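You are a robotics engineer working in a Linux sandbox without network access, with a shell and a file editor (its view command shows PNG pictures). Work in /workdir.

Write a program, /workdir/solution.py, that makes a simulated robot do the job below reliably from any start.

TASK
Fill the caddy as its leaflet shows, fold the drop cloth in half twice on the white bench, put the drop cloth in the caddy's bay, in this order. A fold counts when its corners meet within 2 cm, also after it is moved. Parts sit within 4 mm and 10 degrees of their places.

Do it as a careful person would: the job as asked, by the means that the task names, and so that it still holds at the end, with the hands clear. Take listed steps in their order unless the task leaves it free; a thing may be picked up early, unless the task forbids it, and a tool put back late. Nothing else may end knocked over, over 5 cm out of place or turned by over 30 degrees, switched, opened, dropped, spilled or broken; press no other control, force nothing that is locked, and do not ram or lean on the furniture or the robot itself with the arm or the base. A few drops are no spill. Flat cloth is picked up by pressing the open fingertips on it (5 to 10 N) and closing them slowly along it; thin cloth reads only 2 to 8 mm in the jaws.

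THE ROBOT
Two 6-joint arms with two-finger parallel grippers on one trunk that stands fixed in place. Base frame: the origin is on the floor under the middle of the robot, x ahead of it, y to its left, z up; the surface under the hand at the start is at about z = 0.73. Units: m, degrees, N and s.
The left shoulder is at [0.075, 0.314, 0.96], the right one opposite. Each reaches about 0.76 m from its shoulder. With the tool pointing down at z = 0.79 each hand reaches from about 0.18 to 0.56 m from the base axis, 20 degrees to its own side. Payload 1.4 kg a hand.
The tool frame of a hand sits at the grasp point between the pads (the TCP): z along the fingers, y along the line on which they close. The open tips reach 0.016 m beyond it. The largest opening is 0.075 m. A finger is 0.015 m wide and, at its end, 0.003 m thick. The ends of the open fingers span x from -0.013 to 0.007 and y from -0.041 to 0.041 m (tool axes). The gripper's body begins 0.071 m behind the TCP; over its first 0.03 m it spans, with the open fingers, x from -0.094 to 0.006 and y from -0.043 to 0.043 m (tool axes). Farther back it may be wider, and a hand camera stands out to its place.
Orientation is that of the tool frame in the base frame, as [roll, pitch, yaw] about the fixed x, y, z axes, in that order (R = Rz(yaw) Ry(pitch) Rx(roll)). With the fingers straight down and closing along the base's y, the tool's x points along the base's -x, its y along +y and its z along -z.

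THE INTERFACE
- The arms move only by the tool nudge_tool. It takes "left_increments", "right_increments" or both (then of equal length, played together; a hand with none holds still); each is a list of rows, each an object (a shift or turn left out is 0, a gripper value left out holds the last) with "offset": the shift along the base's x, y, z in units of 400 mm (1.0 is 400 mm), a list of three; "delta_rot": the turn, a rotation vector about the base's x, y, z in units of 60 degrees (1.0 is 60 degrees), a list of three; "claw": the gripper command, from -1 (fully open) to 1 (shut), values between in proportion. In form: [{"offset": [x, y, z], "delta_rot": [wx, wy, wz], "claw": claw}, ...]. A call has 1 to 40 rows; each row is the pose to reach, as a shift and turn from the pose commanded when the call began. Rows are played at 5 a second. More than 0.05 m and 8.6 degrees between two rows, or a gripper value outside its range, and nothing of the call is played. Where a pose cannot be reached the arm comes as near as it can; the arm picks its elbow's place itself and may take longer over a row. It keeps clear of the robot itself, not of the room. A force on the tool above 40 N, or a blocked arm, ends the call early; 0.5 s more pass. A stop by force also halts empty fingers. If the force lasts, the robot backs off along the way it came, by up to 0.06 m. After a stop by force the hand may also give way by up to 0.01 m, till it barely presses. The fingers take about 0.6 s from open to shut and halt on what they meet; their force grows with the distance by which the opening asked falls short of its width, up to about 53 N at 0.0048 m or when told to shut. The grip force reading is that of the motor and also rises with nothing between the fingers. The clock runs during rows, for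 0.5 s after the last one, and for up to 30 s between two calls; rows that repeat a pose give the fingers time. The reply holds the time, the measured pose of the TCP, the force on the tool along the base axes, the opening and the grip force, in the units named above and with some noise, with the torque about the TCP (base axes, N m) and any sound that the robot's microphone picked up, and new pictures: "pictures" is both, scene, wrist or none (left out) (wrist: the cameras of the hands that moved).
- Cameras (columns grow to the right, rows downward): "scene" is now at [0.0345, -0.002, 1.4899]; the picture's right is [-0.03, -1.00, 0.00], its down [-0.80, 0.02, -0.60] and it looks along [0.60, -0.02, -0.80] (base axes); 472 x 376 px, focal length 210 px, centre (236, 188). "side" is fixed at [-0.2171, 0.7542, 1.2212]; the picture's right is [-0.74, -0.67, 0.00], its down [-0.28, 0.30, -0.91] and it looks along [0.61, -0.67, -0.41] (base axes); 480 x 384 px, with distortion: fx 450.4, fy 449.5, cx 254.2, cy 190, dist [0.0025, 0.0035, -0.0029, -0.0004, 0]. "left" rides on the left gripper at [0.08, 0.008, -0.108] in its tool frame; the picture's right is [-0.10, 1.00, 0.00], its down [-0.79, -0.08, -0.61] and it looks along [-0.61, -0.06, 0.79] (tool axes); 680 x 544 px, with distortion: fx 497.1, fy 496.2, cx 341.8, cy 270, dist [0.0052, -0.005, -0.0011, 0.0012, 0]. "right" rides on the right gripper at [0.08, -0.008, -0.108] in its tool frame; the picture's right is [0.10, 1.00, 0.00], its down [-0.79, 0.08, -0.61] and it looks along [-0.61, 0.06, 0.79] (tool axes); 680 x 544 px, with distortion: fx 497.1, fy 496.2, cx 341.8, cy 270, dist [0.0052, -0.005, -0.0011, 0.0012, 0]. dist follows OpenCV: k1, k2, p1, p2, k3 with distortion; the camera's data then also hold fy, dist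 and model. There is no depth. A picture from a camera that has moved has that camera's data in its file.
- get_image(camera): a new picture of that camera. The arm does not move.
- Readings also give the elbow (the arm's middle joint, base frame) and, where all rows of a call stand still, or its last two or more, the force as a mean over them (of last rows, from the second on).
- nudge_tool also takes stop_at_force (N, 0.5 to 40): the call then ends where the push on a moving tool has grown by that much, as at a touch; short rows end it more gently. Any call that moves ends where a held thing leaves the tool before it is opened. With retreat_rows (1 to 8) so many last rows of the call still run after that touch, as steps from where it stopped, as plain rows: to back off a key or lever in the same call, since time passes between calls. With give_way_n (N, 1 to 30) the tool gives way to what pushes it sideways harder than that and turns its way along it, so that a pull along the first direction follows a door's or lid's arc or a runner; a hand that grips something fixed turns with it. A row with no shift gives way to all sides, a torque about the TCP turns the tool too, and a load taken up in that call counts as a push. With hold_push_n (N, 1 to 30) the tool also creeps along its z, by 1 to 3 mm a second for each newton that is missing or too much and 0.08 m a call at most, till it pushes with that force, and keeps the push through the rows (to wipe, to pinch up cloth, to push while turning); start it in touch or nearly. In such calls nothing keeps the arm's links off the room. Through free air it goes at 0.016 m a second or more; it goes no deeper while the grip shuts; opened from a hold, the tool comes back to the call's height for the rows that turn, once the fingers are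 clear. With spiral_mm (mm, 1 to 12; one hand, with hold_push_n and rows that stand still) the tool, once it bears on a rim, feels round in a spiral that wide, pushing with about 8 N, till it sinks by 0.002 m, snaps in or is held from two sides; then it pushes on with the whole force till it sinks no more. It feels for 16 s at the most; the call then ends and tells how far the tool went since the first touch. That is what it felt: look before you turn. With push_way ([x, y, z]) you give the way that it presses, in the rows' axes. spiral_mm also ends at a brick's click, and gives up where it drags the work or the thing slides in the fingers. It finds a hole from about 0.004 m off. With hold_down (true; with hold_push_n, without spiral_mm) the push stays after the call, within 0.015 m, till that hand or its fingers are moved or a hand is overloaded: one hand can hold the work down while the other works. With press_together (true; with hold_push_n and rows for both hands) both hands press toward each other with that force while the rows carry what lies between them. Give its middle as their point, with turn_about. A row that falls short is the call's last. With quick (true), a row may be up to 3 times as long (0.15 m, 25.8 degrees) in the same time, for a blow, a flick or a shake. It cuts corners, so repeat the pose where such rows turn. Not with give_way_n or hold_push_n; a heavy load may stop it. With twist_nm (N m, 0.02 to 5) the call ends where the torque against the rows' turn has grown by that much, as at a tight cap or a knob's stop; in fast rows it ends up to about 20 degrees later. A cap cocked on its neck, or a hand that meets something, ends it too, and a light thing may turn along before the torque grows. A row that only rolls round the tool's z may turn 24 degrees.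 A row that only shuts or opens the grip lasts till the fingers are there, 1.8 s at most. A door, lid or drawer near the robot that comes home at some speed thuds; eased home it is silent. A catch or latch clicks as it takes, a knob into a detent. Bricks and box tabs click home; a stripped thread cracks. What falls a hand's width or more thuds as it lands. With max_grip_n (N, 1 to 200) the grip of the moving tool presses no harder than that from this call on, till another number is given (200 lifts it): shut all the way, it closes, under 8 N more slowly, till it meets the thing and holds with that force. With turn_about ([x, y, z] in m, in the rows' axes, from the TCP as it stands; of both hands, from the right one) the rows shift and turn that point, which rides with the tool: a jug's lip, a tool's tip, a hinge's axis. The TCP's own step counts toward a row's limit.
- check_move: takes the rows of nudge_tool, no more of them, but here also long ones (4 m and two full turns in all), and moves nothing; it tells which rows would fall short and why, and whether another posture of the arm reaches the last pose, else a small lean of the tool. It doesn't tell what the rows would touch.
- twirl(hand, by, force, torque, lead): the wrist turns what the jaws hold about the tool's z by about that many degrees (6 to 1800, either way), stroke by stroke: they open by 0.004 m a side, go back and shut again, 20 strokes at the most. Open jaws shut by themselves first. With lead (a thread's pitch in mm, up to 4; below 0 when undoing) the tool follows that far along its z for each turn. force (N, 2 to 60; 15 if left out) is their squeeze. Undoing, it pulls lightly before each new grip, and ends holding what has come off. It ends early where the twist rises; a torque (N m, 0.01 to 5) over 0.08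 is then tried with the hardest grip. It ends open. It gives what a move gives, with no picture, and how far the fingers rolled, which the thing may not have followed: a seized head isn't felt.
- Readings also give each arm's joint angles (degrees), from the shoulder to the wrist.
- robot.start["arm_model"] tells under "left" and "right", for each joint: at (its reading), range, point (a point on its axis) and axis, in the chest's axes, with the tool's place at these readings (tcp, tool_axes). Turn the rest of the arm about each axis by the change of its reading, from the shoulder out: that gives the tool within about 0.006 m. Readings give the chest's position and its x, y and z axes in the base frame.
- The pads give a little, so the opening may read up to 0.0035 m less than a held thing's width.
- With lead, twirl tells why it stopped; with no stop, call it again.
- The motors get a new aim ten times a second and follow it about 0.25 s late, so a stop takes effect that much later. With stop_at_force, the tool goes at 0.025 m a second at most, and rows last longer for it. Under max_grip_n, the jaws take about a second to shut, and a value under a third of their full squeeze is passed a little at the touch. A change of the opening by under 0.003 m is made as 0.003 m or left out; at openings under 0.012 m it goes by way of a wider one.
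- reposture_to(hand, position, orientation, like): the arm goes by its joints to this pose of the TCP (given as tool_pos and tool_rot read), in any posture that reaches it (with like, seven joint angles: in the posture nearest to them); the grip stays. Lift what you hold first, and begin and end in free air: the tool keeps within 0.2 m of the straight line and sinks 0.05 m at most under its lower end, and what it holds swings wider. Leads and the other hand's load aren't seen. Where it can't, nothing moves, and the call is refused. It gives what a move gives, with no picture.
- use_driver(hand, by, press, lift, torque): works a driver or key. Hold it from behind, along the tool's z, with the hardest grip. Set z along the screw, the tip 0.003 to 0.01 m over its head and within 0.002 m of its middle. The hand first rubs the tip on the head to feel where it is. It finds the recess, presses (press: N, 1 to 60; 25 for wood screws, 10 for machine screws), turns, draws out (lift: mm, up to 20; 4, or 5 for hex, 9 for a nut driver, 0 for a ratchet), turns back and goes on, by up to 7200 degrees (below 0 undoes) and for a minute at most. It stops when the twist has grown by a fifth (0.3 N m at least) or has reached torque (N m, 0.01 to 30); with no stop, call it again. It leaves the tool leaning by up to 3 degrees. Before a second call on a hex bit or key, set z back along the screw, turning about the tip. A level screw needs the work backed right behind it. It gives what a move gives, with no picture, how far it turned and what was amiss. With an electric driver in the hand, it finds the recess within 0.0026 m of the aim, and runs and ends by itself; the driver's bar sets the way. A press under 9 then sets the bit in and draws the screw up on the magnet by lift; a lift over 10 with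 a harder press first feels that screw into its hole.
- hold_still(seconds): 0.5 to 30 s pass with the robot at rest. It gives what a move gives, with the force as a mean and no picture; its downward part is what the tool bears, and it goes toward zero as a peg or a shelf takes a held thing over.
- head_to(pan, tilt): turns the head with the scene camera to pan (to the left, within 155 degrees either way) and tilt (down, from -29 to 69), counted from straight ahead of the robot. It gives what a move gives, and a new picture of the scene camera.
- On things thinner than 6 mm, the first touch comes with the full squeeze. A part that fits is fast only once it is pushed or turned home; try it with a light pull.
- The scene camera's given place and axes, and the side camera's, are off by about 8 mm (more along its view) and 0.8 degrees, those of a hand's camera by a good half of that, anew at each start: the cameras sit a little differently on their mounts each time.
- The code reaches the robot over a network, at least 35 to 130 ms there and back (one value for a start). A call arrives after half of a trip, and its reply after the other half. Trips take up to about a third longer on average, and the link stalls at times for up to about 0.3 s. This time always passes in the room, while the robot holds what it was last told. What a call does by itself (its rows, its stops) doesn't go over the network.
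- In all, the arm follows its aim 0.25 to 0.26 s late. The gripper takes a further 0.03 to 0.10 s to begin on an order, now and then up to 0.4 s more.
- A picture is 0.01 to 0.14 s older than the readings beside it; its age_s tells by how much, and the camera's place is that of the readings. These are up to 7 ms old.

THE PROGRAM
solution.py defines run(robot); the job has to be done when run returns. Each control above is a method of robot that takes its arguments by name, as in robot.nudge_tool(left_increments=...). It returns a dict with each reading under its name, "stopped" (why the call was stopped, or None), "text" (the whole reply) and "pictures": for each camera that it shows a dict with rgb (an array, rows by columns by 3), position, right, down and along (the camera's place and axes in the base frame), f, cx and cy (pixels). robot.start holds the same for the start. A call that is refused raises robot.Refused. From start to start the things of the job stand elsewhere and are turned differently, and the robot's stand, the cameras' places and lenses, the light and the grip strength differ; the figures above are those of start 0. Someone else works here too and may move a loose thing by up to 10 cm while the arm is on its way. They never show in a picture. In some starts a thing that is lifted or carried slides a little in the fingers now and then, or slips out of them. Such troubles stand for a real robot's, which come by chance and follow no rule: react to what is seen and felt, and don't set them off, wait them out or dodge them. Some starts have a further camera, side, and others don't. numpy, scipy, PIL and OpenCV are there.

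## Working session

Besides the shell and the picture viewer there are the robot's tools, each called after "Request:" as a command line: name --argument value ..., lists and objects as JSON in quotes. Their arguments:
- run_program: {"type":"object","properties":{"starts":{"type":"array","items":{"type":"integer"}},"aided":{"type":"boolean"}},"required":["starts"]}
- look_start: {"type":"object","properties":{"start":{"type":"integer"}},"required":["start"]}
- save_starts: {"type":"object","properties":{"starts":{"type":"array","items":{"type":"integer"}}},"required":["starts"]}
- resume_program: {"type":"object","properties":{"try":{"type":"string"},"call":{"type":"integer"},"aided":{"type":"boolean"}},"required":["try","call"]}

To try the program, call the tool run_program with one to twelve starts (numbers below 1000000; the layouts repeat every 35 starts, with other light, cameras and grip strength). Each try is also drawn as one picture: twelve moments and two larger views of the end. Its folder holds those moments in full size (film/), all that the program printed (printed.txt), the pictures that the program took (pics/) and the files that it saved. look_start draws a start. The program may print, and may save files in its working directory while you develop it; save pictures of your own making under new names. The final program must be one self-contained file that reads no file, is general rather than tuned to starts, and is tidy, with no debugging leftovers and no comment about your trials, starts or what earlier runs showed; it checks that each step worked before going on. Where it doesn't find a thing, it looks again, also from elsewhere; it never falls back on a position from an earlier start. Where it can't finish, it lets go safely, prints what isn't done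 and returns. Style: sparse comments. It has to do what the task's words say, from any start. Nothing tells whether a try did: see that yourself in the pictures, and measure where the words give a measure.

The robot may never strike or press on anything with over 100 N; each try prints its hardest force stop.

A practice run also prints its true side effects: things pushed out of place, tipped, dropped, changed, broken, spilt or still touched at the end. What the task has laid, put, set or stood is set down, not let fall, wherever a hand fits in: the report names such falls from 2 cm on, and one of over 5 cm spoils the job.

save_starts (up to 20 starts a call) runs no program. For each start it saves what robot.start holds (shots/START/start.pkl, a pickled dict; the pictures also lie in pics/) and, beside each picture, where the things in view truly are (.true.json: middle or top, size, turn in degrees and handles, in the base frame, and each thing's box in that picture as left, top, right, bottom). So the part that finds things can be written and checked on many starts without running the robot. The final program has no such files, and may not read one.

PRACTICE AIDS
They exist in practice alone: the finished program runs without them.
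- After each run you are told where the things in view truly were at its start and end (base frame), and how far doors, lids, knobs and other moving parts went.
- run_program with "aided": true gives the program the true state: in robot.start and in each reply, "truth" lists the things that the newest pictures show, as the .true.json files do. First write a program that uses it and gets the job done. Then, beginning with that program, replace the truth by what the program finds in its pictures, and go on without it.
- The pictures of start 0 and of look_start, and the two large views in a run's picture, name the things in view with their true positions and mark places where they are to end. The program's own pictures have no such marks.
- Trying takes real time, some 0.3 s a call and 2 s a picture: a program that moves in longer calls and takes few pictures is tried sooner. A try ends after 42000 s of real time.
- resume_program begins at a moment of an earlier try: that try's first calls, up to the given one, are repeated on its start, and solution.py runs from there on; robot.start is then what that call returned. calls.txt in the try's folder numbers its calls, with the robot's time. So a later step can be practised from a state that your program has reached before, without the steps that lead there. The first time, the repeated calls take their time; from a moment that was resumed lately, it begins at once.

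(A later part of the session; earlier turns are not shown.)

```bash
cd /workdir; cat src/q_fold.py; cat dev/x21.py; cat dev/report.py
```

```text
# -------------------------------------------------------- folding the cloth

EMPTY, FOUR_LAYERS = 0.0008, 0.0038


class Folder(Filler):
    """Folds the cloth by lifting its middle and draping it, and carries it by its corners."""

    def plan(self, tips, wishes, weights, width, even=()):
        poses, lack = fit_attitudes(self.world, tips, wishes, weights, width, even)
        if lack > 0.016:
            raise Trouble('the hands have no room at the cloth')
        return poses

    def stance(self, wishes, firmness, width, even=()):
        """A pose for each hand's wish of fingertips and attitude."""
        tips = {arm: [tip + 0.03 * UP * (arm in even), tip] for arm, (tip, _) in wishes.items()}
        poses = self.plan(tips, {arm: [wish] * 2 for arm, (_, wish) in wishes.items()}, np.array(firmness), width, even)
        return {arm: (p[1], R[1]) for arm, (p, R) in poses.items()}

    def locate(self, guess, reach, spots, height, lean=0.0):
        """The cloth near where it is expected. Each hand looks from over its spot along its heading, if need be from elsewhere."""
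        for higher, swing in ((0, 0), (0.05, 0.4), (0.05, -0.4)):
            wishes = {arm: (spot + (height + higher) * UP, attitude(heading + swing, lean)) for arm, (spot, heading) in spots.items()}
            with suppress(Trouble):
                goals = self.stance(wishes, 1, OPEN)
                self.travel(goals, openings=dict.fromkeys(goals, OPEN), rest=2, pictures='wrist')
                found, share = find_cloth(guess, [self.picture(arm) for arm in goals], reach)
                report(self, 'located', found, share)  #D
                if share > 0.4:
                    return found
        raise Trouble('the cloth does not lie as it should')

    def press_and_close(self, arms, opening, force):
        for _ in range(3):
            self.send({arm: list(np.linspace(arm.aim, arm.pushing(-force * UP), 4)[1:]) for arm in arms},
                      {arm: min(arm.width, opening) for arm in arms}, max_grip_n=200)
            note(self, 'pressed', *arms)  #D
            widest = max(arm.width for arm in arms)
            if self.grip(dict.fromkeys(arms, 0), max(2, round(widest / 0.007))) or max(arm.width for arm in arms) < 0.004:
                break
        self.send({arm: list(np.linspace(arm.aim, arm.q + arm.lag[:, 0], 3)) for arm in arms}, dict.fromkeys(arms, 0))
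        note(self, 'eased', *arms)  #D

    def pinch(self, spots, opening, lean, force):
        """Press the open fingertips on the cloth and close them along it; a hand that gets none tries again further in."""
        for deeper in (0, 0.004, 0.008):
            wishes = {arm: (spot + deeper * level(heading), attitude(heading, radians(lean))) for arm, (spot, heading) in spots.items()}
            poses = self.stance(wishes, [3, 0.5, 0.5], 0.04, list(wishes))
            openings = dict.fromkeys(poses, opening + deeper / 2)

            def above(height):
                return {arm: arm.raised(p, R, p[2] + height) for arm, (p, R) in poses.items()}

            if not deeper:
                self.travel(above(0.04), openings=openings)
            self.reach(above(0.016), tries=1, openings=openings)
            self.reach(above(0.007), 0.0012, speed=0.25)
            report(self, 'over', wishes)  #D
            self.move({arm: arm.line([(p - 0.004 * UP, R)]) for arm, (p, R) in poses.items()}, 0.15, free=False)
            self.press_and_close(list(poses), opening + deeper / 2, force)
            self.move({arm: arm.line([pose]) for arm, pose in above(0.008).items()}, 0.25, rest=1)
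            report(self, 'pinched', wishes)  #D
            spots = {arm: spot for arm, spot in spots.items() if arm.width < EMPTY}
            if not spots:
                return
        raise Trouble('the fingers get no hold of the cloth')

    def carry(self, poses, stages):
        """Lead the hands through the poses, in stages that each end at a pose and have a speed."""
        first = 1
        for last, speed in stages:
            for _ in range(3):
                arrived = self.move({arm: arm.line(list(zip(p, R))[first:last + 1]) for arm, (p, R) in poses.items()}, speed, rest=2)
                if min(arm.width for arm in poses) < EMPTY:
                    raise Trouble('the cloth has slipped from the fingers')
                if arrived:
                    break
                first += min(last - first, 1 + sum(norm(p[first:last + 1] - arm.pose()[0], axis=1) for arm, (p, _) in poses.items()).argmin())
            report(self, 'carried', last, poses)  #D
            if max(norm(arm.pose()[0] - p[last]) for arm, (p, _) in poses.items()) > 0.03:
                raise Blocked('the hands were stopped with the cloth')
            first = last + 1

    def drape(self, hang, goal, way, spin, drag):
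        """Lift the cloth till it hangs, turn it, and lay it down along way so that the hands end at goal."""
        starts = {arm: present(arm) for arm in self.arms}
        middle = np.mean([tip for tip, _ in starts.values()], 0)
        begin, top = goal - (hang + drag + 0.02) * way, BENCH + hang + 0.024
        bent, end = at_height(begin + 0.04 * way, top - 0.042), at_height(goal, BENCH + 0.009)
        centres = [at_height(middle, z) for z in (middle[2], BENCH + 0.25 * hang, BENCH + 0.65 * hang)]
        centres += [*np.linspace(at_height(middle, top), at_height(begin, top), 4), at_height(begin, top - 0.012), *np.linspace(bent, end, 5)]
        turns = spin * np.clip((np.arange(13) - 3) / 3, 0, 1)
        trailing = np.outer(np.clip((np.arange(13) - 8) / 4, 0, 1), radians(35) * way)
        tips, wishes = {}, {}
        for arm, (tip, (heading, *lean)) in starts.items():
            tips[arm] = centres + about(UP, turns) @ at_height(tip - middle, 0)
            wishes[arm] = np.c_[heading + turns, (about(UP, turns) @ [*lean, 0] - trailing)[:, :2]]
        weights = np.array([(10, 10, 10)] + [(0.8, 0.4, 0.4)] * 5 + [(1.2, 0.8, 0.8)] * 3 + [(0.8, 0.4, 0.4)] * 4)
        self.carry(self.plan(tips, wishes, weights, 0), ((3, 0.5), (6, 0.5), (8, 0.25), (12, 0.4)))

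    def release(self, arms, aside, opening=0.024):
        """Open the fingers and draw them out of the cloth."""
        self.grip(dict.fromkeys(arms, opening), 2)
        paths = {}
        for arm in arms:
            p, R = arm.pose()
            out = p - 0.025 * R[:, 2] + 0.012 * aside
            paths[arm] = arm.line([arm.raised(out, R, out[2] + height) for height in (0.001, 0.05)])
        self.move(paths, 0.4)

    def find_sheet(self):
        self.park(*self.arms)
        view = View(self.call('head_to', pan=0, tilt=56)['pictures']['scene'])
        sheet, share = find_landmark(self.world.sheet, view, radians(np.arange(-24, 25, 4)))
        if share < 0.35 or norm(sheet.place[:2] - self.world.sheet.place[:2]) < 0.04:
            sheet = self.world.sheet
        spots = {arm: (sheet.world([0, 0.135 * arm.side, 0]), sheet.place[2] - arm.side * pi / 2) for arm in self.arms}
        return self.locate(sheet, 0.05, spots, 0.2)

    def fold_once(self, sheet):
        """Gives the folded cloth as it lies."""
        site = first_site(self.world)
        yaw, way = site.place[2], level(site.place[2])
        self.pinch({arm: (sheet.world([-0.002, (Sheet.HALF[1] - 0.016) * arm.side, 0.001]), sheet.place[2] - arm.side * pi / 2)
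                    for arm in self.arms}, 0.042, 15, 6)
        self.drape(0.1855, site.world([0.185, 0, 0]), way, yaw - sheet.place[2], 0.03)
        self.release(self.arms, way)
        self.park(self.right)
        return self.locate(site, 0.06, {self.left: (site.world([-0.02, 0, 0]), yaw)}, 0.17)

    def fold_again(self, half):
        """The left hand keeps hold of the new crease. Gives the folded cloth as it lies."""
        site = second_site(self.world, self.right)
        yaw, way = site.place[2], level(site.place[2] + pi / 2)
        self.pinch({self.left: (half.world([0.015, 0, 0.002]), half.place[2])}, 0.045, 25, 11)
        self.pinch({self.right: (half.world([0.168, 0, 0.003]), half.place[2] + pi)}, 0.044, 25, 10)
        self.drape(0.128, site.world([0.0915, 0.135, 0]), way, yaw - half.place[2], 0.025)
        self.release([self.right], way)
        return self.locate(site, 0.025, {self.right: (site.world([-0.025, -0.035, 0]), yaw + 0.7)}, 0.1, 0.3)

    def take_corners(self, quarter):
        """The left hand raises the crease till the corners stand up as a flap, and the right takes them by their faces."""
        left, right = self.arms
        corner, (crease, held) = quarter.world([0.004, 0.008, 0]), present(left)
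        edge = unit(at_height(crease - 0.012 * level(quarter.place[2]) - corner, 0))
        slant = radians(50)
        heading = bearing(edge) - slant
        base = level(heading)
        length, inset = (crease - corner) @ edge + 0.003, (crease - corner) @ np.cross(edge, UP)
        top = corner + (length * cos(slant) + inset * sin(slant)) * base + (length * sin(slant) - inset * cos(slant) + 0.008) * UP
        spot = corner + 0.034 * base + 0.017 * UP
        poses = self.stance({right: (spot, attitude(heading, radians(45))), left: (top, attitude(heading - 0.3, radians(25), heading + pi))},
                            [[[2]], [[0.6]]], 0.07)
        p, R = poses[right]
        self.travel({right: tip_pose(spot - 0.05 * base + 0.06 * UP, attitude_of(R) - np.r_[0, 0.25 * base[:2]])})
        rising = [tip_pose(crease + t * (top - crease), held + t * wrap(attitude_of(poses[left][1]) - held)) for t in (0.25, 0.5, 0.75, 1)]
        self.move({left: left.line(rising)}, 0.4)
        self.reach({left: rising[-1]}, tries=1)
        self.reach({right: (p - 0.032 * base + 0.02 * UP, R)}, tries=1)
        for deeper in (0, 0.008, 0.016):
            self.reach({right: (p + deeper * base, R)}, tries=2, speed=0.3, openings={right: OPEN})
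            self.grip({right: 0}, 6)
            self.send({right: [right.aim] * 2}, {right: 0})
            report(self, 'corners', deeper)  #D
            if right.width > FOUR_LAYERS:
                break
            self.grip({right: OPEN}, 4)
        else:
            raise Trouble('the fingers do not get all corners of the cloth')
        self.move({left: left.line(rising[-2::-1])}, 0.5)
        self.release([left], edge)
        self.park(left)

    def laying(self, goal):
        """The way on which the right hand hangs the cloth and lays it down at goal, and how awkward that is."""
        tip, (heading, *lean) = present(self.right)
        inward = goal.frame[1] @ unit(np.array([0.18, 0.115, 0]))
        end = goal.world([0.02, 0.033, goal.floor + 0.011])
        begin, hanging = end + 0.182 * inward, BENCH + goal.floor + 0.207
        top = hanging + (0.09 if goal.floor else 0.035)
        over = at_height(tip + 0.07 * unit(np.r_[lean, 0]), top)
        tips = [*np.linspace(tip, over, 4), *np.linspace(over, at_height(begin, top), 4)[1:]]
        tips += [at_height(begin + t * (end - begin), hanging + drop * (end[2] - hanging))
                 for t, drop in ((0, 0), (0.2, 0.15), (0.5, 0.45), (0.8, 0.78), (1, 1))]
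        last = unwound(self.right, end, bearing(inward) + pi / 2)
        keys = [np.r_[heading, lean], np.r_[heading, np.multiply(lean, 0.3)], attitude(last, 0.4, bearing(inward)), attitude(last, 0.8, bearing(inward))]
        wishes = np.stack([np.interp(range(12), (0, 3, 6, 8, 11), np.repeat(column, (1, 1, 2, 1))) for column in np.transpose(keys)], 1)
        weights = np.array([(10, 10, 10)] + [(1, 0.4, 0.4)] * 10 + [(1.5, 1, 1)])
        poses, lack = fit_attitudes(self.world, {self.right: tips}, {self.right: wishes}, weights, 0.01)
        change = wrap(attitude_of(poses[self.right][1][-1]) - wishes[-1])
        return 100 * lack + abs(change[0]) + norm(change[1:]), poses, goal

    def lay(self, *goals):
        """Lay the cloth down at the handiest of the goals, and give that."""
        cost, poses, goal = min((self.laying(goal) for goal in goals), key=lambda option: option[0])
        log('   GAPS cost %.2f' % cost)  #D
        if cost > 3.5:
            raise Trouble('the hand has no room to lay the cloth down')
        self.carry(poses, ((3, 0.5), (7, 0.5), (11, 0.35)))
        return goal

    def settle_fold(self, quarter):
        """With the corners evened in the hand, lay the cloth flat on the bench and let it relax."""
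        self.lay(quarter.shifted([0.01, 0, 0]))
        self.grip({self.right: 0.026}, 2)
        self.call('hold_still', seconds=1.5)
        report(self, 'bench')  #D
        self.grip({self.right: 0}, 3)
        self.send({self.right: [self.right.aim] * 2}, {self.right: 0})
        report(self, 'corners', 'again')  #D

    def stow(self):
        caddy = self.world.caddy
        goal = self.lay(*(Quarter([*caddy.world([0.065 * side, 0.055 - 0.09 * side, 0])[:2], caddy.place[2] + side * pi / 2], Caddy.FLOOR)
                          for side in (1, -1)))
        self.release([self.right], 0 * UP, 0.016)
        report(self, 'bay')  #D
        middle = goal.world([0.09, 0.065, 0])
        heading = bearing(middle - self.right.base)
        return self.locate(goal, 0.04, {self.right: (middle - 0.08 * level(heading), heading)}, 0.2)
exec(open('/workdir/dev/report.py').read())
def run(robot):
    w = fresh_state(Folder, Recorder(robot)); w.first_truth = dict(w.robot.truth); gauge_on(w); t0 = time.time()
    w.world.parts = {('seat', name): w.world.seat(name) for name in Caddy.HOLES} | {i: w.world.brush_at_home(i) for i in range(3)}
    for c in PAINTS:
        t = w.robot.truth.get(c + ' paint pot')
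        if t and not isinstance(robot, Fake): w.world.parts[c] = Part(c, w.mine(t['centre']) - [0, 0, .022])
    if isinstance(robot, Fake): w.world.parts = {name: w.world.seat(name) for name in Caddy.HOLES}
    try:
        quarter = w.fold_again(w.fold_once(w.find_sheet())); w.take_corners(quarter); w.settle_fold(quarter); w.stow(); w.park(*w.arms)
    except Exception: log(traceback.format_exc()); print('ERR')
    finally: log('real %.0f sim %.0f' % (time.time() - t0, w.reply['time']))
ints = lambda a: str((1000 * np.asarray(a)).round().astype(int).tolist()).replace(' ', '')
tenths = lambda a: str((1000 * np.asarray(a)).round(1).tolist()).replace(' ', '')
def spread(c): return round(1000 * max(norm(p - q) for p in c for q in c))
def true_corners(w, cams=None):
    "corners in the program's frame, or None without aid"
    if not w.robot.truth or isinstance(w.robot, Fake): return None
    for c in cams or (('side',) if 'side' in w.robot.start['pictures'] else ('scene',)):
        w.robot.get_image(camera=c)
    return w.mine(np.array(w.robot.truth['drop cloth']['own_corners']))
def report(w, tag, *a):
    t = '%d t%.0f' % (w.robot.n, w.reply['time'])
    if tag == 'over':
        log('  ', t, 'over', [tenths((present(h)[0] - s) @ np.c_[level(x[0]), level(x[0] + pi / 2), UP]) for h, (s, x) in a[0].items()])
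        if len(a[0]) == 1 and w.robot.truth and not isinstance(w.robot, Fake): w.robot.get_image(camera=next(iter(a[0])).name)
        return
    if tag == 'carried' and a[0] not in (3, 11, 12): return
    if tag == 'located' and w.robot.truth and not isinstance(w.robot, Fake): c = w.mine(np.array(w.robot.truth['drop cloth']['own_corners']))
    else: c = true_corners(w)
    widths = 'w ' + tenths([h.width for h in w.arms])
    if tag == 'located': w.mark = a[0]; widths = '%s %s share %.2f' % (type(a[0]).__name__, a[0].place, a[1])
    if c is None: return log('   >>', t, tag, widths)
    if tag == 'located':
        loc = w.mark.local(c); kind = type(w.mark)
        if kind is Sheet: loc -= np.array([[-1, 1, 0], [-1, -1, 0], [1, -1, 0], [1, 1, 0]]) * [*Sheet.HALF, 0]
        if kind is Half: loc -= np.array([[0, 1, 0], [0, -1, 0], [0, -1, 0], [0, 1, 0]]) * [*Sheet.HALF, 0]
        log('   >>', t, tag, widths, tenths(loc[:, :2]), spread(c) if kind is Quarter else ''); w.before = c
    elif tag == 'pinched':
        log('   >>', t, tag, widths, 'moved', ints((c - w.before) @ w.mark.frame[1][:, :2])); w.before = c
    elif tag == 'corners':
        log('   >>', t, tag, a[0], widths, spread(c), ints((c - present(w.right)[0]) @ w.right.pose()[1])); w.robot.get_image(camera='right')
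    elif tag == 'bay':
        log('   >>', t, 'BAY', spread(c), ints(w.world.caddy.local(c) - [0, .055, 0]))
    else:
        log('   >>', t, tag, a[0] if a else '', widths, spread(c), ints(c - c.mean(0)), 'z', ints(c[:, 2].min() - BENCH))
def gauge_on(w):
    if not w.robot.truth: return
    oc = np.array(w.first_truth['drop cloth']['own_corners']); true = Sheet([*oc.mean(0)[:2], bearing(oc[3] + oc[2] - oc[0] - oc[1])]); sh = Sheet(w.world.sheet.place)
    w.mine = lambda p: sh.world(true.local(np.array(p)))
```

```bash
cd /workdir; cat src/a_base.py src/b_arm.py src/f_hands.py
```

```text
"""Fill the paint caddy, fold the drop cloth twice and lay it in the caddy's bay."""
from contextlib import contextmanager, suppress
from copy import copy
from functools import cache, reduce
from itertools import chain
from typing import NamedTuple

import cv2
import numpy as np
from numpy import cos, pi, radians, sin
from numpy.linalg import norm
from scipy import ndimage
from scipy.optimize import least_squares
from scipy.spatial.transform import Rotation

BENCH = 0.73
EAST, NORTH, UP = np.eye(3)
OPEN = 0.075


class Trouble(Exception):
    """A step could not be done."""


class Blocked(Trouble):
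    """The arm did not get where it was sent."""


class Dropped(Exception):
    """What the hand held is gone."""


# ---------------------------------------------------------------- geometry

def turn(vector):
    return Rotation.from_rotvec(vector).as_matrix()


def turn_of(matrix):
    return Rotation.from_matrix(matrix).as_rotvec()


def about(axis, angle):
    angle = np.asarray(angle)[..., None, None]
    cross = np.cross(np.eye(3), axis)
    return np.eye(3) + sin(angle) * cross + (1 - cos(angle)) * (cross @ cross)


def unit(v):
    return v / np.maximum(norm(v, axis=-1, keepdims=True), 1e-12)


def level(angle):
    """Horizontal unit vectors."""
    return np.stack([cos(angle), sin(angle), np.zeros_like(angle)], -1)


def bearing(v):
    return np.arctan2(v[..., 1], v[..., 0])


def wrap(angle):
    return (angle + pi) % (2 * pi) - pi


def at_height(point, z):
    return np.array([point[0], point[1], z])


def frame_along(axis, side):
    x = unit(np.cross(side, axis))
    return np.c_[x, np.cross(axis, x), axis]


def hand_frame(heading, pitch):
    """Fingers down, then leaning forward by pitch towards heading."""
    return about(UP, heading) @ about(NORTH, pi - pitch)


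# -------------------------------------------------------------- kinematics

SHOULDER, UPPER_ARM, FOREARM, WRIST = np.array([[0.02, 0, 0.96], [0, 0, 0.264], [0.245, 0, 0.06], [0.074, 0, 0]])
TOOL_OFFSET = np.array([0.044, 0, 0.1663])
TOOL_AT_ZERO = about(NORTH, pi / 2)
STIFFNESS = np.array([80, 80, 80, 10, 10, 10])
JOINT_LOW = radians([-140, -88, -72, -88, -88, -118])
JOINT_HIGH = radians([140, 118, 85, 88, 88, 118])


def forward(base, q):
    """TCP, tool axes, and a point and an axis for each joint; for one or many postures."""
    q = np.moveaxis(q, -1, 0)
    swing = about(UP, q[0])
    upper, fore, wrist = (swing @ about(NORTH, angle) for angle in np.cumsum(q[1:4], 0))
    R = wrist @ about(UP, q[4]) @ about(EAST, q[5]) @ TOOL_AT_ZERO
    zero = np.zeros_like(R[..., 0])
    points = base + np.cumsum([zero, swing @ SHOULDER, upper @ UPPER_ARM, fore @ FOREARM, wrist @ WRIST, zero], 0)
    axes = np.array([swing[..., 2], swing[..., 1], swing[..., 1], swing[..., 1], wrist[..., 2], R[..., 2]])
    return points[5] + R @ TOOL_OFFSET, R, points, axes


def inverse(base, p, R):
    """Joint angles for one or many tool poses; the elbow bends past its limit where the arm is too short."""
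    centre = p - R @ TOOL_OFFSET - base
    swing = bearing(centre)
    M = about(UP, -swing) @ R @ TOOL_AT_ZERO.T
    dip = np.arctan2(-M[..., 2, 0], M[..., 0, 0])
    r = np.hypot(centre[..., 0], centre[..., 1]) - SHOULDER[0] - WRIST[0] * cos(dip)
    z = centre[..., 2] - SHOULDER[2] + WRIST[0] * sin(dip)
    upper, fore = norm(UPPER_ARM), norm(FOREARM)
    stretch = (r * r + z * z - upper ** 2 - fore ** 2) / (2 * upper * fore)
    bend = np.arccos(np.clip(stretch, -1, 1)) - np.sqrt(np.maximum(stretch - 1, 0))
    lift = np.arctan2(r, z) - np.arctan2(fore * sin(bend), upper + fore * cos(bend))
    elbow = bend - np.arctan2(FOREARM[0], FOREARM[2])
    return np.stack([swing, lift, elbow, dip - lift - elbow, np.arcsin(np.clip(M[..., 1, 0], -1, 1)),
                     np.arctan2(-M[..., 1, 2], M[..., 1, 1])], -1)


def margins(q):
    return np.minimum(q - JOINT_LOW, JOINT_HIGH - q)


class Arm:
    """One arm: its calibration, and commands that lead each joint by its friction lag."""

    def __init__(self, name, start):
        self.name = name
        self.side = 1 if name == 'left' else -1
        self.base = np.array([0.06, 0.3 * self.side, 0])
        self.offsets, self.shift, self.tilt = np.zeros(6), np.zeros(3), np.zeros(3)
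        self.read(start)
        self.aim = self.q.copy()
        self.opening = OPEN
        self.lag = np.stack([np.zeros(6), radians([0.25, 1.1, 0.8, 0.6, 0.7, 0.7])], 1)
        self.lag_cov = np.tile(np.diag(radians([0.3, 0.25]) ** 2), (6, 1, 1))
        camera = start['pictures'][name]
        p, R = forward(self.base, self.q)[:2]
        self.eye = R.T @ (camera['position'] - p), R.T @ camera_axes(camera)
        self.attempt, self.failures, self.shyness = None, [], 0

    @contextmanager
    def wary(self):
        """If the step fails, keep away from the pose that was attempted, and from the trunk if the arm was stopped."""
        try:
            yield
        except Trouble as trouble:
            log('TROUBLE', trouble)  #D
            self.failures.append(self.attempt)
            self.shyness += 0.005 * isinstance(trouble, Blocked)

    def take_heart(self):
        self.failures, self.shyness = [], 0

    def read(self, reply):
        R = Rotation.from_euler('xyz', reply[self.name + '_tool_rot'], degrees=True).as_matrix()
        self.q = inverse(self.base, np.array(reply[self.name + '_tool_pos']), R)
        self.width = reply[self.name + '_width']
        self.force = np.array(reply[self.name + '_contact_force'])

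    @property
    def mount(self):
        """The shift and turn by which the whole arm is off."""
        pivot, R = self.base + 0.96 * UP, turn(self.tilt + [0.002 * self.side, -0.015, 0])
        return pivot - R @ pivot + self.shift, R

    def chain(self, q=None):
        """Like forward, but as the arm truly stands."""
        origin, M = self.mount
        p, R, points, axes = forward(self.base, (self.q if q is None else q) + self.offsets)
        return p @ M.T + origin, M @ R, points @ M.T + origin, axes @ M.T

    def pose(self, q=None):
        return self.chain(q)[:2]

    def joints(self, p, R):
        origin, M = self.mount
        return inverse(self.base, (p - origin) @ M, M.T @ R) - self.offsets

    def slack(self, p, R):
        """How far the joints stay from their limits, in radians; negative out of reach."""
        return margins(self.joints(p, R)).min(-1)

    def jacobian(self, point):
        """How a point that rides with the tool moves with each joint."""
        _, _, origins, axes = self.chain()
        return np.cross(axes, point - origins).T

    def raised(self, p, R, z):
        """The pose lifted to at least that height, and drawn in as far as the reach demands."""
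        if z <= p[2]:
            return p, R
        points = at_height(p, z) - np.outer(np.arange(0, 0.15, 0.005), level(bearing(p - self.base)))
        return points[np.argmax(self.slack(points, R) > 0.03)], R

    def line(self, poses, start=None):
        """Joint path along straight lines through the poses."""
        q = self.q if start is None else start
        path, (p0, R0) = [q[None]], self.pose(q)
        for p, R in poses:
            w = turn_of(R @ R0.T)
            t = np.linspace(0, 1, 2 + int(max(norm(p - p0) / 0.01, norm(w) / 0.04)))[1:, None]
            path.append(self.joints(p0 + t * (p - p0), turn(t * w) @ R0))
            p0, R0 = p, R
        return self.checked(np.vstack(path))

    def arc(self, pose, start=None):
        """Joint path that turns all joints evenly."""
        q, goal = self.q if start is None else start, self.joints(*pose)
        return self.checked(np.linspace(q, goal, 2 + int(np.abs(goal - q).max() / 0.03)))

    def checked(self, path):
        if (margins(path[1:]) + [0, 0, 0.2, 0, 0, 0]).min() < -0.07:
            raise Trouble(f'the {self.name} hand cannot reach')
        return path

    def effort(self, path):
        """Progress along a joint path, in rows at full speed."""
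        p, R = forward(self.base, path)[:2]
        shifts, turns = norm(np.diff(p, axis=0), axis=1), norm(turn_of(R[1:] @ R[:-1].mT), axis=1)
        return np.r_[0, np.cumsum(np.maximum(shifts / 0.04, turns / 0.125) + 1e-6)]

    def lead(self, path):
        """Commands that drag the joints along the path."""
        middle, half = self.lag.T
        aims, aim, q = [], self.aim, self.q
        for goal in path:
            moving = np.abs(goal - q) > 0.08 * half + radians(0.02)
            aim = np.where(moving, goal + middle + half * np.sign(goal - q), aim)
            q = np.where(moving, goal, q)
            aims.append(np.clip(aim, JOINT_LOW, JOINT_HIGH))
        return aims

    def pushing(self, force):
        """The command with which the fingertips press with this force where they are."""
        p, R, origins, axes = forward(self.base, self.q + self.offsets)
        give = np.cross(axes, p + 0.014 * R[:, 2] - origins) @ force / STIFFNESS
        middle, half = self.lag.T
        return self.q + middle + give + np.clip(give, -half, half)

    def learn(self, before, aims):
        """Update each joint's dead band from the lag that is left after a free move."""
        middle, half = self.lag.T
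        q, way = before, np.zeros(6)
        for aim in aims:
            dragged = np.clip(q, aim - middle - half, aim - middle + half)
            way = np.where(np.abs(dragged - q) > 1e-4, np.sign(dragged - q), way)
            q = dragged
        for j in np.flatnonzero(way):
            h = np.array([1, way[j]])
            travel = min(np.abs(self.q - before).max(), 0.5)
            cov = self.lag_cov[j] + np.diag(radians([0.3, 0.15]) ** 2) * (travel + 0.02)
            gain = cov @ h / (h @ cov @ h + radians(0.15) ** 2)
            self.lag[j] += gain * (self.aim[j] - self.q[j] - h @ self.lag[j])
            self.lag_cov[j] = cov - np.outer(gain, h @ cov)
        self.lag[:, 1] = np.clip(self.lag[:, 1], radians(0.1), radians(2))
        self.lag[:, 0] = np.clip(self.lag[:, 0], *(self.aim - self.q + np.outer([-1.2, 1.2], self.lag[:, 1])))

    def forget_aim(self):
        """The robot has reset its command to about where the arm is."""
        self.aim = self.q.copy()
        self.lag[:, 0] = 0
        self.lag_cov[:] = np.diag(radians([0.6, 0.1]) ** 2)


def camera_axes(picture):
    u, _, vt = np.linalg.svd(np.c_[picture['right'], picture['down'], picture['along']])
    return u @ vt


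class Body:
    """Plays joint paths on the robot."""

    def __init__(self, robot):
        self.robot = robot
        self.left, self.right = self.arms = Arm('left', robot.start), Arm('right', robot.start)
        self.reply = robot.start

    def call(self, control, **arguments):
        self.reply = getattr(self.robot, control)(**arguments)
        for arm in self.arms:
            arm.read(self.reply)
        return self.reply

    def send(self, aims, openings=None, **options):
        """One call through the commanded joint angles; steps that are too long are split."""
        poses = {arm: [forward(arm.base, q)[:2] for q in [arm.aim, *aims[arm]]] for arm in aims}
        count = len(next(iter(aims.values())))
        widths = {arm: np.r_[arm.opening, np.broadcast_to((openings or {}).get(arm, arm.opening), count)] for arm in aims}
        rows = {arm: [] for arm in aims}
        for i in range(count):
            steps = {arm: (way[i + 1][0] - way[i][0], turn_of(way[i + 1][1] @ way[i][1].T)) for arm, way in poses.items()}
            parts = 1 + int(max(max(norm(d) / 0.049, norm(w) / 0.147) for d, w in steps.values()))
            for arm, (d, w) in steps.items():
                p, R = poses[arm][i]
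                rows[arm] += [(p + t * d, turn(t * w) @ R, widths[arm][i + 1]) for t in np.arange(1, parts + 1) / parts]
        origin = {arm: poses[arm][0] for arm in aims}
        total = len(next(iter(rows.values())))
        for first in range(0, total, 40):
            arguments = dict(options)
            if first + 40 < total:
                arguments.pop('pictures', None)
            for arm in aims:
                p0, R0 = origin[arm]
                arguments[arm.name + '_increments'] = [
                    {'offset': ((p - p0) / 0.4).tolist(), 'delta_rot': (turn_of(R @ R0.T) * 3 / pi).tolist(),
                     'claw': float(np.clip(1 - 2 * width / OPEN, -1, 1))} for p, R, width in rows[arm][first:first + 40]]
                origin[arm] = rows[arm][first:first + 40][-1][:2]
            reply = self.call('nudge_tool', **arguments)
            short = [arm for arm in aims if reply['stopped'] or f'{arm.name} hand out of reach' in reply['text']]
            for arm in aims:
                arm.aim, arm.opening = aims[arm][-1], widths[arm][-1]
            for arm in short:
                arm.forget_aim()
            if short:
                return False
        return True

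    def move(self, paths, speed=1.0, openings=None, free=True, rest=0, **options):
        """Run joint paths together, easing in and out. False if the robot stopped short."""
        efforts = {arm: arm.effort(path) for arm, path in paths.items()}
        length = max(effort[-1] for effort in efforts.values()) / speed
        pace = [1.0]
        while sum(pace) < length:
            i = np.arange(len(pace) + 1)
            pace = np.minimum(1, np.minimum(0.5 * (i + 1), 0.25 * 2.0 ** i[::-1]))
        t = np.r_[np.cumsum(pace) / sum(pace), np.ones(rest)]
        before = {arm: arm.q for arm in paths}
        aims = {arm: arm.lead(np.stack([np.interp(t * efforts[arm][-1], efforts[arm], joint) for joint in path.T], 1))
                for arm, path in paths.items()}
        done = self.send(aims, openings, **options)
        if done and free:
            for arm in paths:
                arm.learn(before[arm], aims[arm])
        return done

    def reach(self, goals, within=0.002, tries=3, speed=0.5, **options):
        """Straight to the goal poses, then correct what is left."""
        for _ in range(tries):
            if not self.move({arm: arm.line([pose]) for arm, pose in goals.items()}, speed, **options):
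                return False
            goals = {arm: (p, R) for arm, (p, R) in goals.items()
                     if norm(arm.pose()[0] - p) > within or norm(turn_of(arm.pose()[1] @ R.T)) > 10 * within}
            if not goals:
                break
        return True

    def inch(self, arm, *steps, free=True, **options):
        """Turn a few joints by these steps in turn, while their friction holds the others."""
        middle, half = arm.lag.T
        before, q, aims = arm.q, arm.q, []
        for step in steps:
            rows = 2 + int(np.abs(step).max() / 0.015)
            aims += list(q + middle + half * np.sign(step) + np.outer(np.arange(1, rows + 1) / rows, step))
            q = q + step
        done = self.send({arm: aims + aims[-1:]}, **options)
        if done and free:
            arm.learn(before, aims)
        return done

    def ease(self, *arms):
        """Stop pushing, without moving."""
        return self.send({arm: [arm.q + arm.lag[:, 0]] * 2 for arm in arms})

    def grip(self, openings, rows=1, **options):
        """Change the openings evenly over some rows while the arms stand still."""
        ramps = {arm: np.linspace(min(arm.opening, arm.width) if width < arm.width else arm.width, width, rows + 1)[1:]
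                 for arm, width in openings.items()}
        return self.send({arm: [arm.aim] * rows for arm in openings}, ramps, **options)


class Worker(Body):
    """Moves about the bench and looks at it."""

    def __init__(self, robot):
        super().__init__(robot)
        self.world = None

    def picture(self, arm):
        """What the arm's camera shows now."""
        pictures = self.reply.get('pictures') or {}
        if arm.name not in pictures:
            pictures = self.robot.get_image(camera=arm.name)['pictures']
        return View(pictures[arm.name], arm).hide_gripper()

    def parking(self, arm):
        out = radians(72) * arm.side
        return at_height(arm.base + 0.33 * level(out), 0.98), hand_frame(out, 0.1)

    def route(self, arm, pose, load=None, start=None):
        """The lowest joint path to the pose that keeps clear of everything."""
        spheres = hand_spheres(max(arm.opening, arm.width))
        spheres = spheres if load is None else np.vstack([spheres, load.spheres()])
        skip = () if load is None else (load.name,)
        start = arm.q if start is None else start
        ends = arm.pose(start), pose
        best = -1, None
        for z in np.arange(min(ends[0][0][2], pose[0][2]), 1.02, 0.025):
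            over = [arm.raised(p, R, z) for p, R in ends]
            try:
                rise = arm.line(over[:1], start)
                across = arm.arc(over[1], rise[-1])
                path = np.vstack([rise, across, arm.line([pose], across[-1])])
            except Trouble:
                continue
            p, R = arm.pose(path)
            wanted = np.minimum(0.02, 0.25 * np.minimum(norm(p - p[0], axis=1), norm(p - p[-1], axis=1)))
            margins = self.world.clearance(spheres, p, R, skip) - wanted, 4 * (trunk_clearance(arm, spheres, p, R) - 0.4 * wanted)
            margin = min(m.min() - min(0, m[0], m[-1]) for m in margins)
            best = max(best, (margin, path), key=lambda option: option[0])
            if margin >= -0.001:
                break
        if best[0] < -0.015:
            raise Trouble(f'no free way for the {arm.name} hand')
        return best[1]

    def detour(self, arm, pose, other):
        """A joint path to the pose that also keeps clear of the other arm."""
        best = -1, None
        for back in (0, 0.09, 0.18, 0.24):
            via = pose[0] + back * (0.3 * UP - level(bearing(pose[0] - arm.base))), pose[1]
            if trunk_clearance(arm, hand_spheres(OPEN), *via) < 0.012:
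                via = pose[0] + back * (0.3 * UP + arm.side * NORTH), pose[1]
            with suppress(Trouble):
                path = self.route(arm, via)
                path = np.vstack([path, arm.line([pose], path[-1])])
                best = max(best, (arms_gap({arm: path, other: other.q}, 0.05).min(), path), key=lambda option: option[0])
            if best[0] > 0.018:
                break
        log('   GAPS sidle %.3f back %.2f' % (best[0], back))  #D
        if best[0] < 0.005:
            raise Trouble(f'the {other.name} arm is in the way')
        return best[1]

    def travel(self, goals, load=None, speed=1.0, **options):
        """An idle arm makes way, unless it holds something."""
        paths = {arm: self.route(arm, pose, load) for arm, pose in goals.items()}
        for idle in set(self.arms) - set(goals):
            if idle.opening == 0:
                paths = {arm: self.detour(arm, pose, idle) for arm, pose in goals.items()}
            elif arms_gap({**paths, idle: idle.q}, OPEN).min() < 0.06:
                self.move({idle: self.route(idle, self.parking(idle))})
        self.move(paths, speed, **options)
        for arm, (p, _) in goals.items():
            if norm(arm.pose()[0] - p) > 0.03:
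                raise Blocked(f'the {arm.name} hand was stopped on its way')

    def park(self, *arms):
        away = {arm: self.parking(arm) for arm in arms if norm(arm.pose()[0] - self.parking(arm)[0]) > 0.05}
        if away:
            self.travel(away)

    def viewpoint(self, arm, target, distance, swing, pitch, lowest=0.9, row=130):
        """The usable pose nearest to one that shows target in that row, swing degrees off the arm's direction."""
        swings, pitches, distances = (a.ravel() for a in np.meshgrid(
            np.arange(-60, 61, 15), np.arange(-25, 46, 10), np.arange(-0.09, 0.16, 0.03)))
        R = hand_frame(bearing(target - arm.base) + radians(swing + swings), radians(pitches))
        ray = R @ arm.eye[1] @ unit(np.array([0, (row - 270) / 497, 1]))
        p = target - ray * (distance + distances)[:, None] - R @ arm.eye[0]
        cost = np.abs(swings) / 30 + np.abs(pitches - pitch) / 20 + np.abs(distances) / 0.05
        cost += 100 * ((arm.slack(p, R) < 0.08) | (p[:, 2] < lowest) | (trunk_clearance(arm, hand_spheres(OPEN), p, R) < 0.02))
        cost += 100 * (self.world.clearance(hand_spheres(OPEN), p, R) < 0.03) + 100 * (np.abs(bearing(p - arm.base)) > 1.6)
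        best = cost.argmin()
        return (p[best], R[best]) if cost[best] < 100 else None

    def overview(self):
        """Rough places of caddy, board and cloth from the head camera."""
        self.move({arm: arm.arc(self.parking(arm)) for arm in self.arms}, openings={arm: OPEN for arm in self.arms})
        for pan, tilt in ((0, 56), (-12, 50), (12, 62)):
            view = View(self.call('head_to', pan=pan, tilt=tilt)['pictures']['scene'])
            found = [find_landmark(Caddy([0.47, -0.35, 0]), view, radians(np.arange(0, 360, 6))),
                     find_landmark(Board([0.42, 0.28, 0]), view, radians(np.arange(-180, 0, 6))),
                     find_landmark(Sheet([0.45, 0.05, 0]), view, radians(np.arange(-24, 25, 4)))]
            if min(share for _, share in found) > 0.35:
                return World(*(mark for mark, _ in found), self.arms)
        raise Trouble('caddy, board and cloth were not all found')

    def look_down(self):
        """Pictures of the landmarks from high up and from many sides, with the postures."""
        world = self.world
        holes, board, sheet = world.caddy.world([0, -0.12, 0.02]), world.board.frame[0], world.sheet
        wishes = {self.left: [(board + [-0.06, 0, 0], 0.42, 0, -15), (board + [-0.14, 0.02, 0], 0.36, 10, -25),
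                              (board + [0.03, 0.03, 0], 0.36, 50, -5), (board + [0.17, 0.02, 0], 0.36, 0, -15),
                              (board + [0.13, 0, 0], 0.32, -50, 5), (board + [0.1, -0.03, 0], 0.3, 30, 25),
                              (sheet.world([0.08, 0.05, 0]), 0.34, 0, 25), (sheet.world([-0.13, 0.12, 0]), 0.33, -30, 5)],
                  self.right: [(holes, 0.36, 0, -5), (holes, 0.26, -45, 5), (holes, 0.22, 0, 35), (holes, 0.24, 45, 15),
                               (sheet.world([-0.1, -0.08, 0]), 0.33, 20, 5), (sheet.world([0.1, -0.08, 0]), 0.32, -20, 25),
                               (holes, 0.2, 15, -15), (world.caddy.frame[0], 0.36, -15, 15)]}
        shots = {arm: [] for arm in self.arms}
        for pair in zip(*wishes.values()):
            goals = {arm: self.viewpoint(arm, *wish) or self.parking(arm) for arm, wish in zip(wishes, pair)}
            if goals[self.left][0][1] - goals[self.right][0][1] < 0.25:
                goals[self.right] = self.parking(self.right)
            self.move({arm: arm.arc(pose) for arm, pose in goals.items()}, rest=1, pictures='wrist')
            for arm in goals:
                shots[arm].append((self.reply['pictures'][arm.name], arm.q))
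        return shots

    def look_across(self):
        """Low pictures from where each arm reaches over to the other's side."""
        world, views = self.world, []
        for arm, mark in ((self.right, world.board), (self.left, world.caddy)):
            for x, y, pitch, swing in ((0.3, 0.02, 0.4, 0.4), (0.35, 0.08, 0.6, 0)):
                p = np.array([x, 0.5 * world.sheet.place[1] - 0.02 - y * arm.side, 0.875])
                heading = bearing(p - arm.base)
                heading += np.clip(wrap(bearing(mark.frame[0] - p) - heading), -swing, swing)
                with suppress(Trouble):
                    self.travel({arm: (p, hand_frame(heading, pitch))}, rest=1, pictures='wrist')
                    views.append(self.picture(arm))
        return views

    def refine(self, sightings, views):
        """Adjust all to these sightings, and then to ever closer ones in the views."""
        world = self.world
        for scale in (20, 6, 2):
            adjust(sightings, self.arms, world.landmarks, scale)
        for reach in (5, 3, 2):
            sightings = [s for view in views for s in sight(view, world.landmarks, reach)]
            adjust(sightings, self.arms, world.landmarks, reach / 4)
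        world.parts = {i: world.brush_at_home(i) for i in range(3)}
        return sightings

    def survey(self):
        """Calibrate both arms on the landmarks. Gives the left hand's pictures from above."""
        world, views, sightings = self.world, [], []
        for (arm, shots), mark in zip(self.look_down().items(), (world.board, world.caddy)):
            if not calibrate_eye(arm, [picture for picture, _ in shots]):
                raise Trouble(f'the {arm.name} camera does not show its fingers')
            own = [View(picture, arm, q).hide_gripper() for picture, q in shots]
            if calibrate_arm(arm, own, mark) < 150:
                raise Trouble(f'the {arm.name} camera does not show its landmark')
            sheet = sweep(world.sheet, own, 0.04, 0.004, radians(np.arange(-4, 5)), 4)[0][1]
            sightings += [s for view in own for s in sight(view, [mark])]
            sightings += [(view, world.sheet, *rest) for view in own for _, _, *rest in sight(view, [sheet], 5)]
            views += own
        sightings = self.refine(sightings, views)
        low = [view for view in self.look_across() if lock_on(view, world.landmarks, 35)]
        log('low views', len(low))  #D
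        self.refine(sightings + [s for view in low for s in sight(view, world.landmarks)], views + low)
        return [view for view in views if view.arm is self.left]
```

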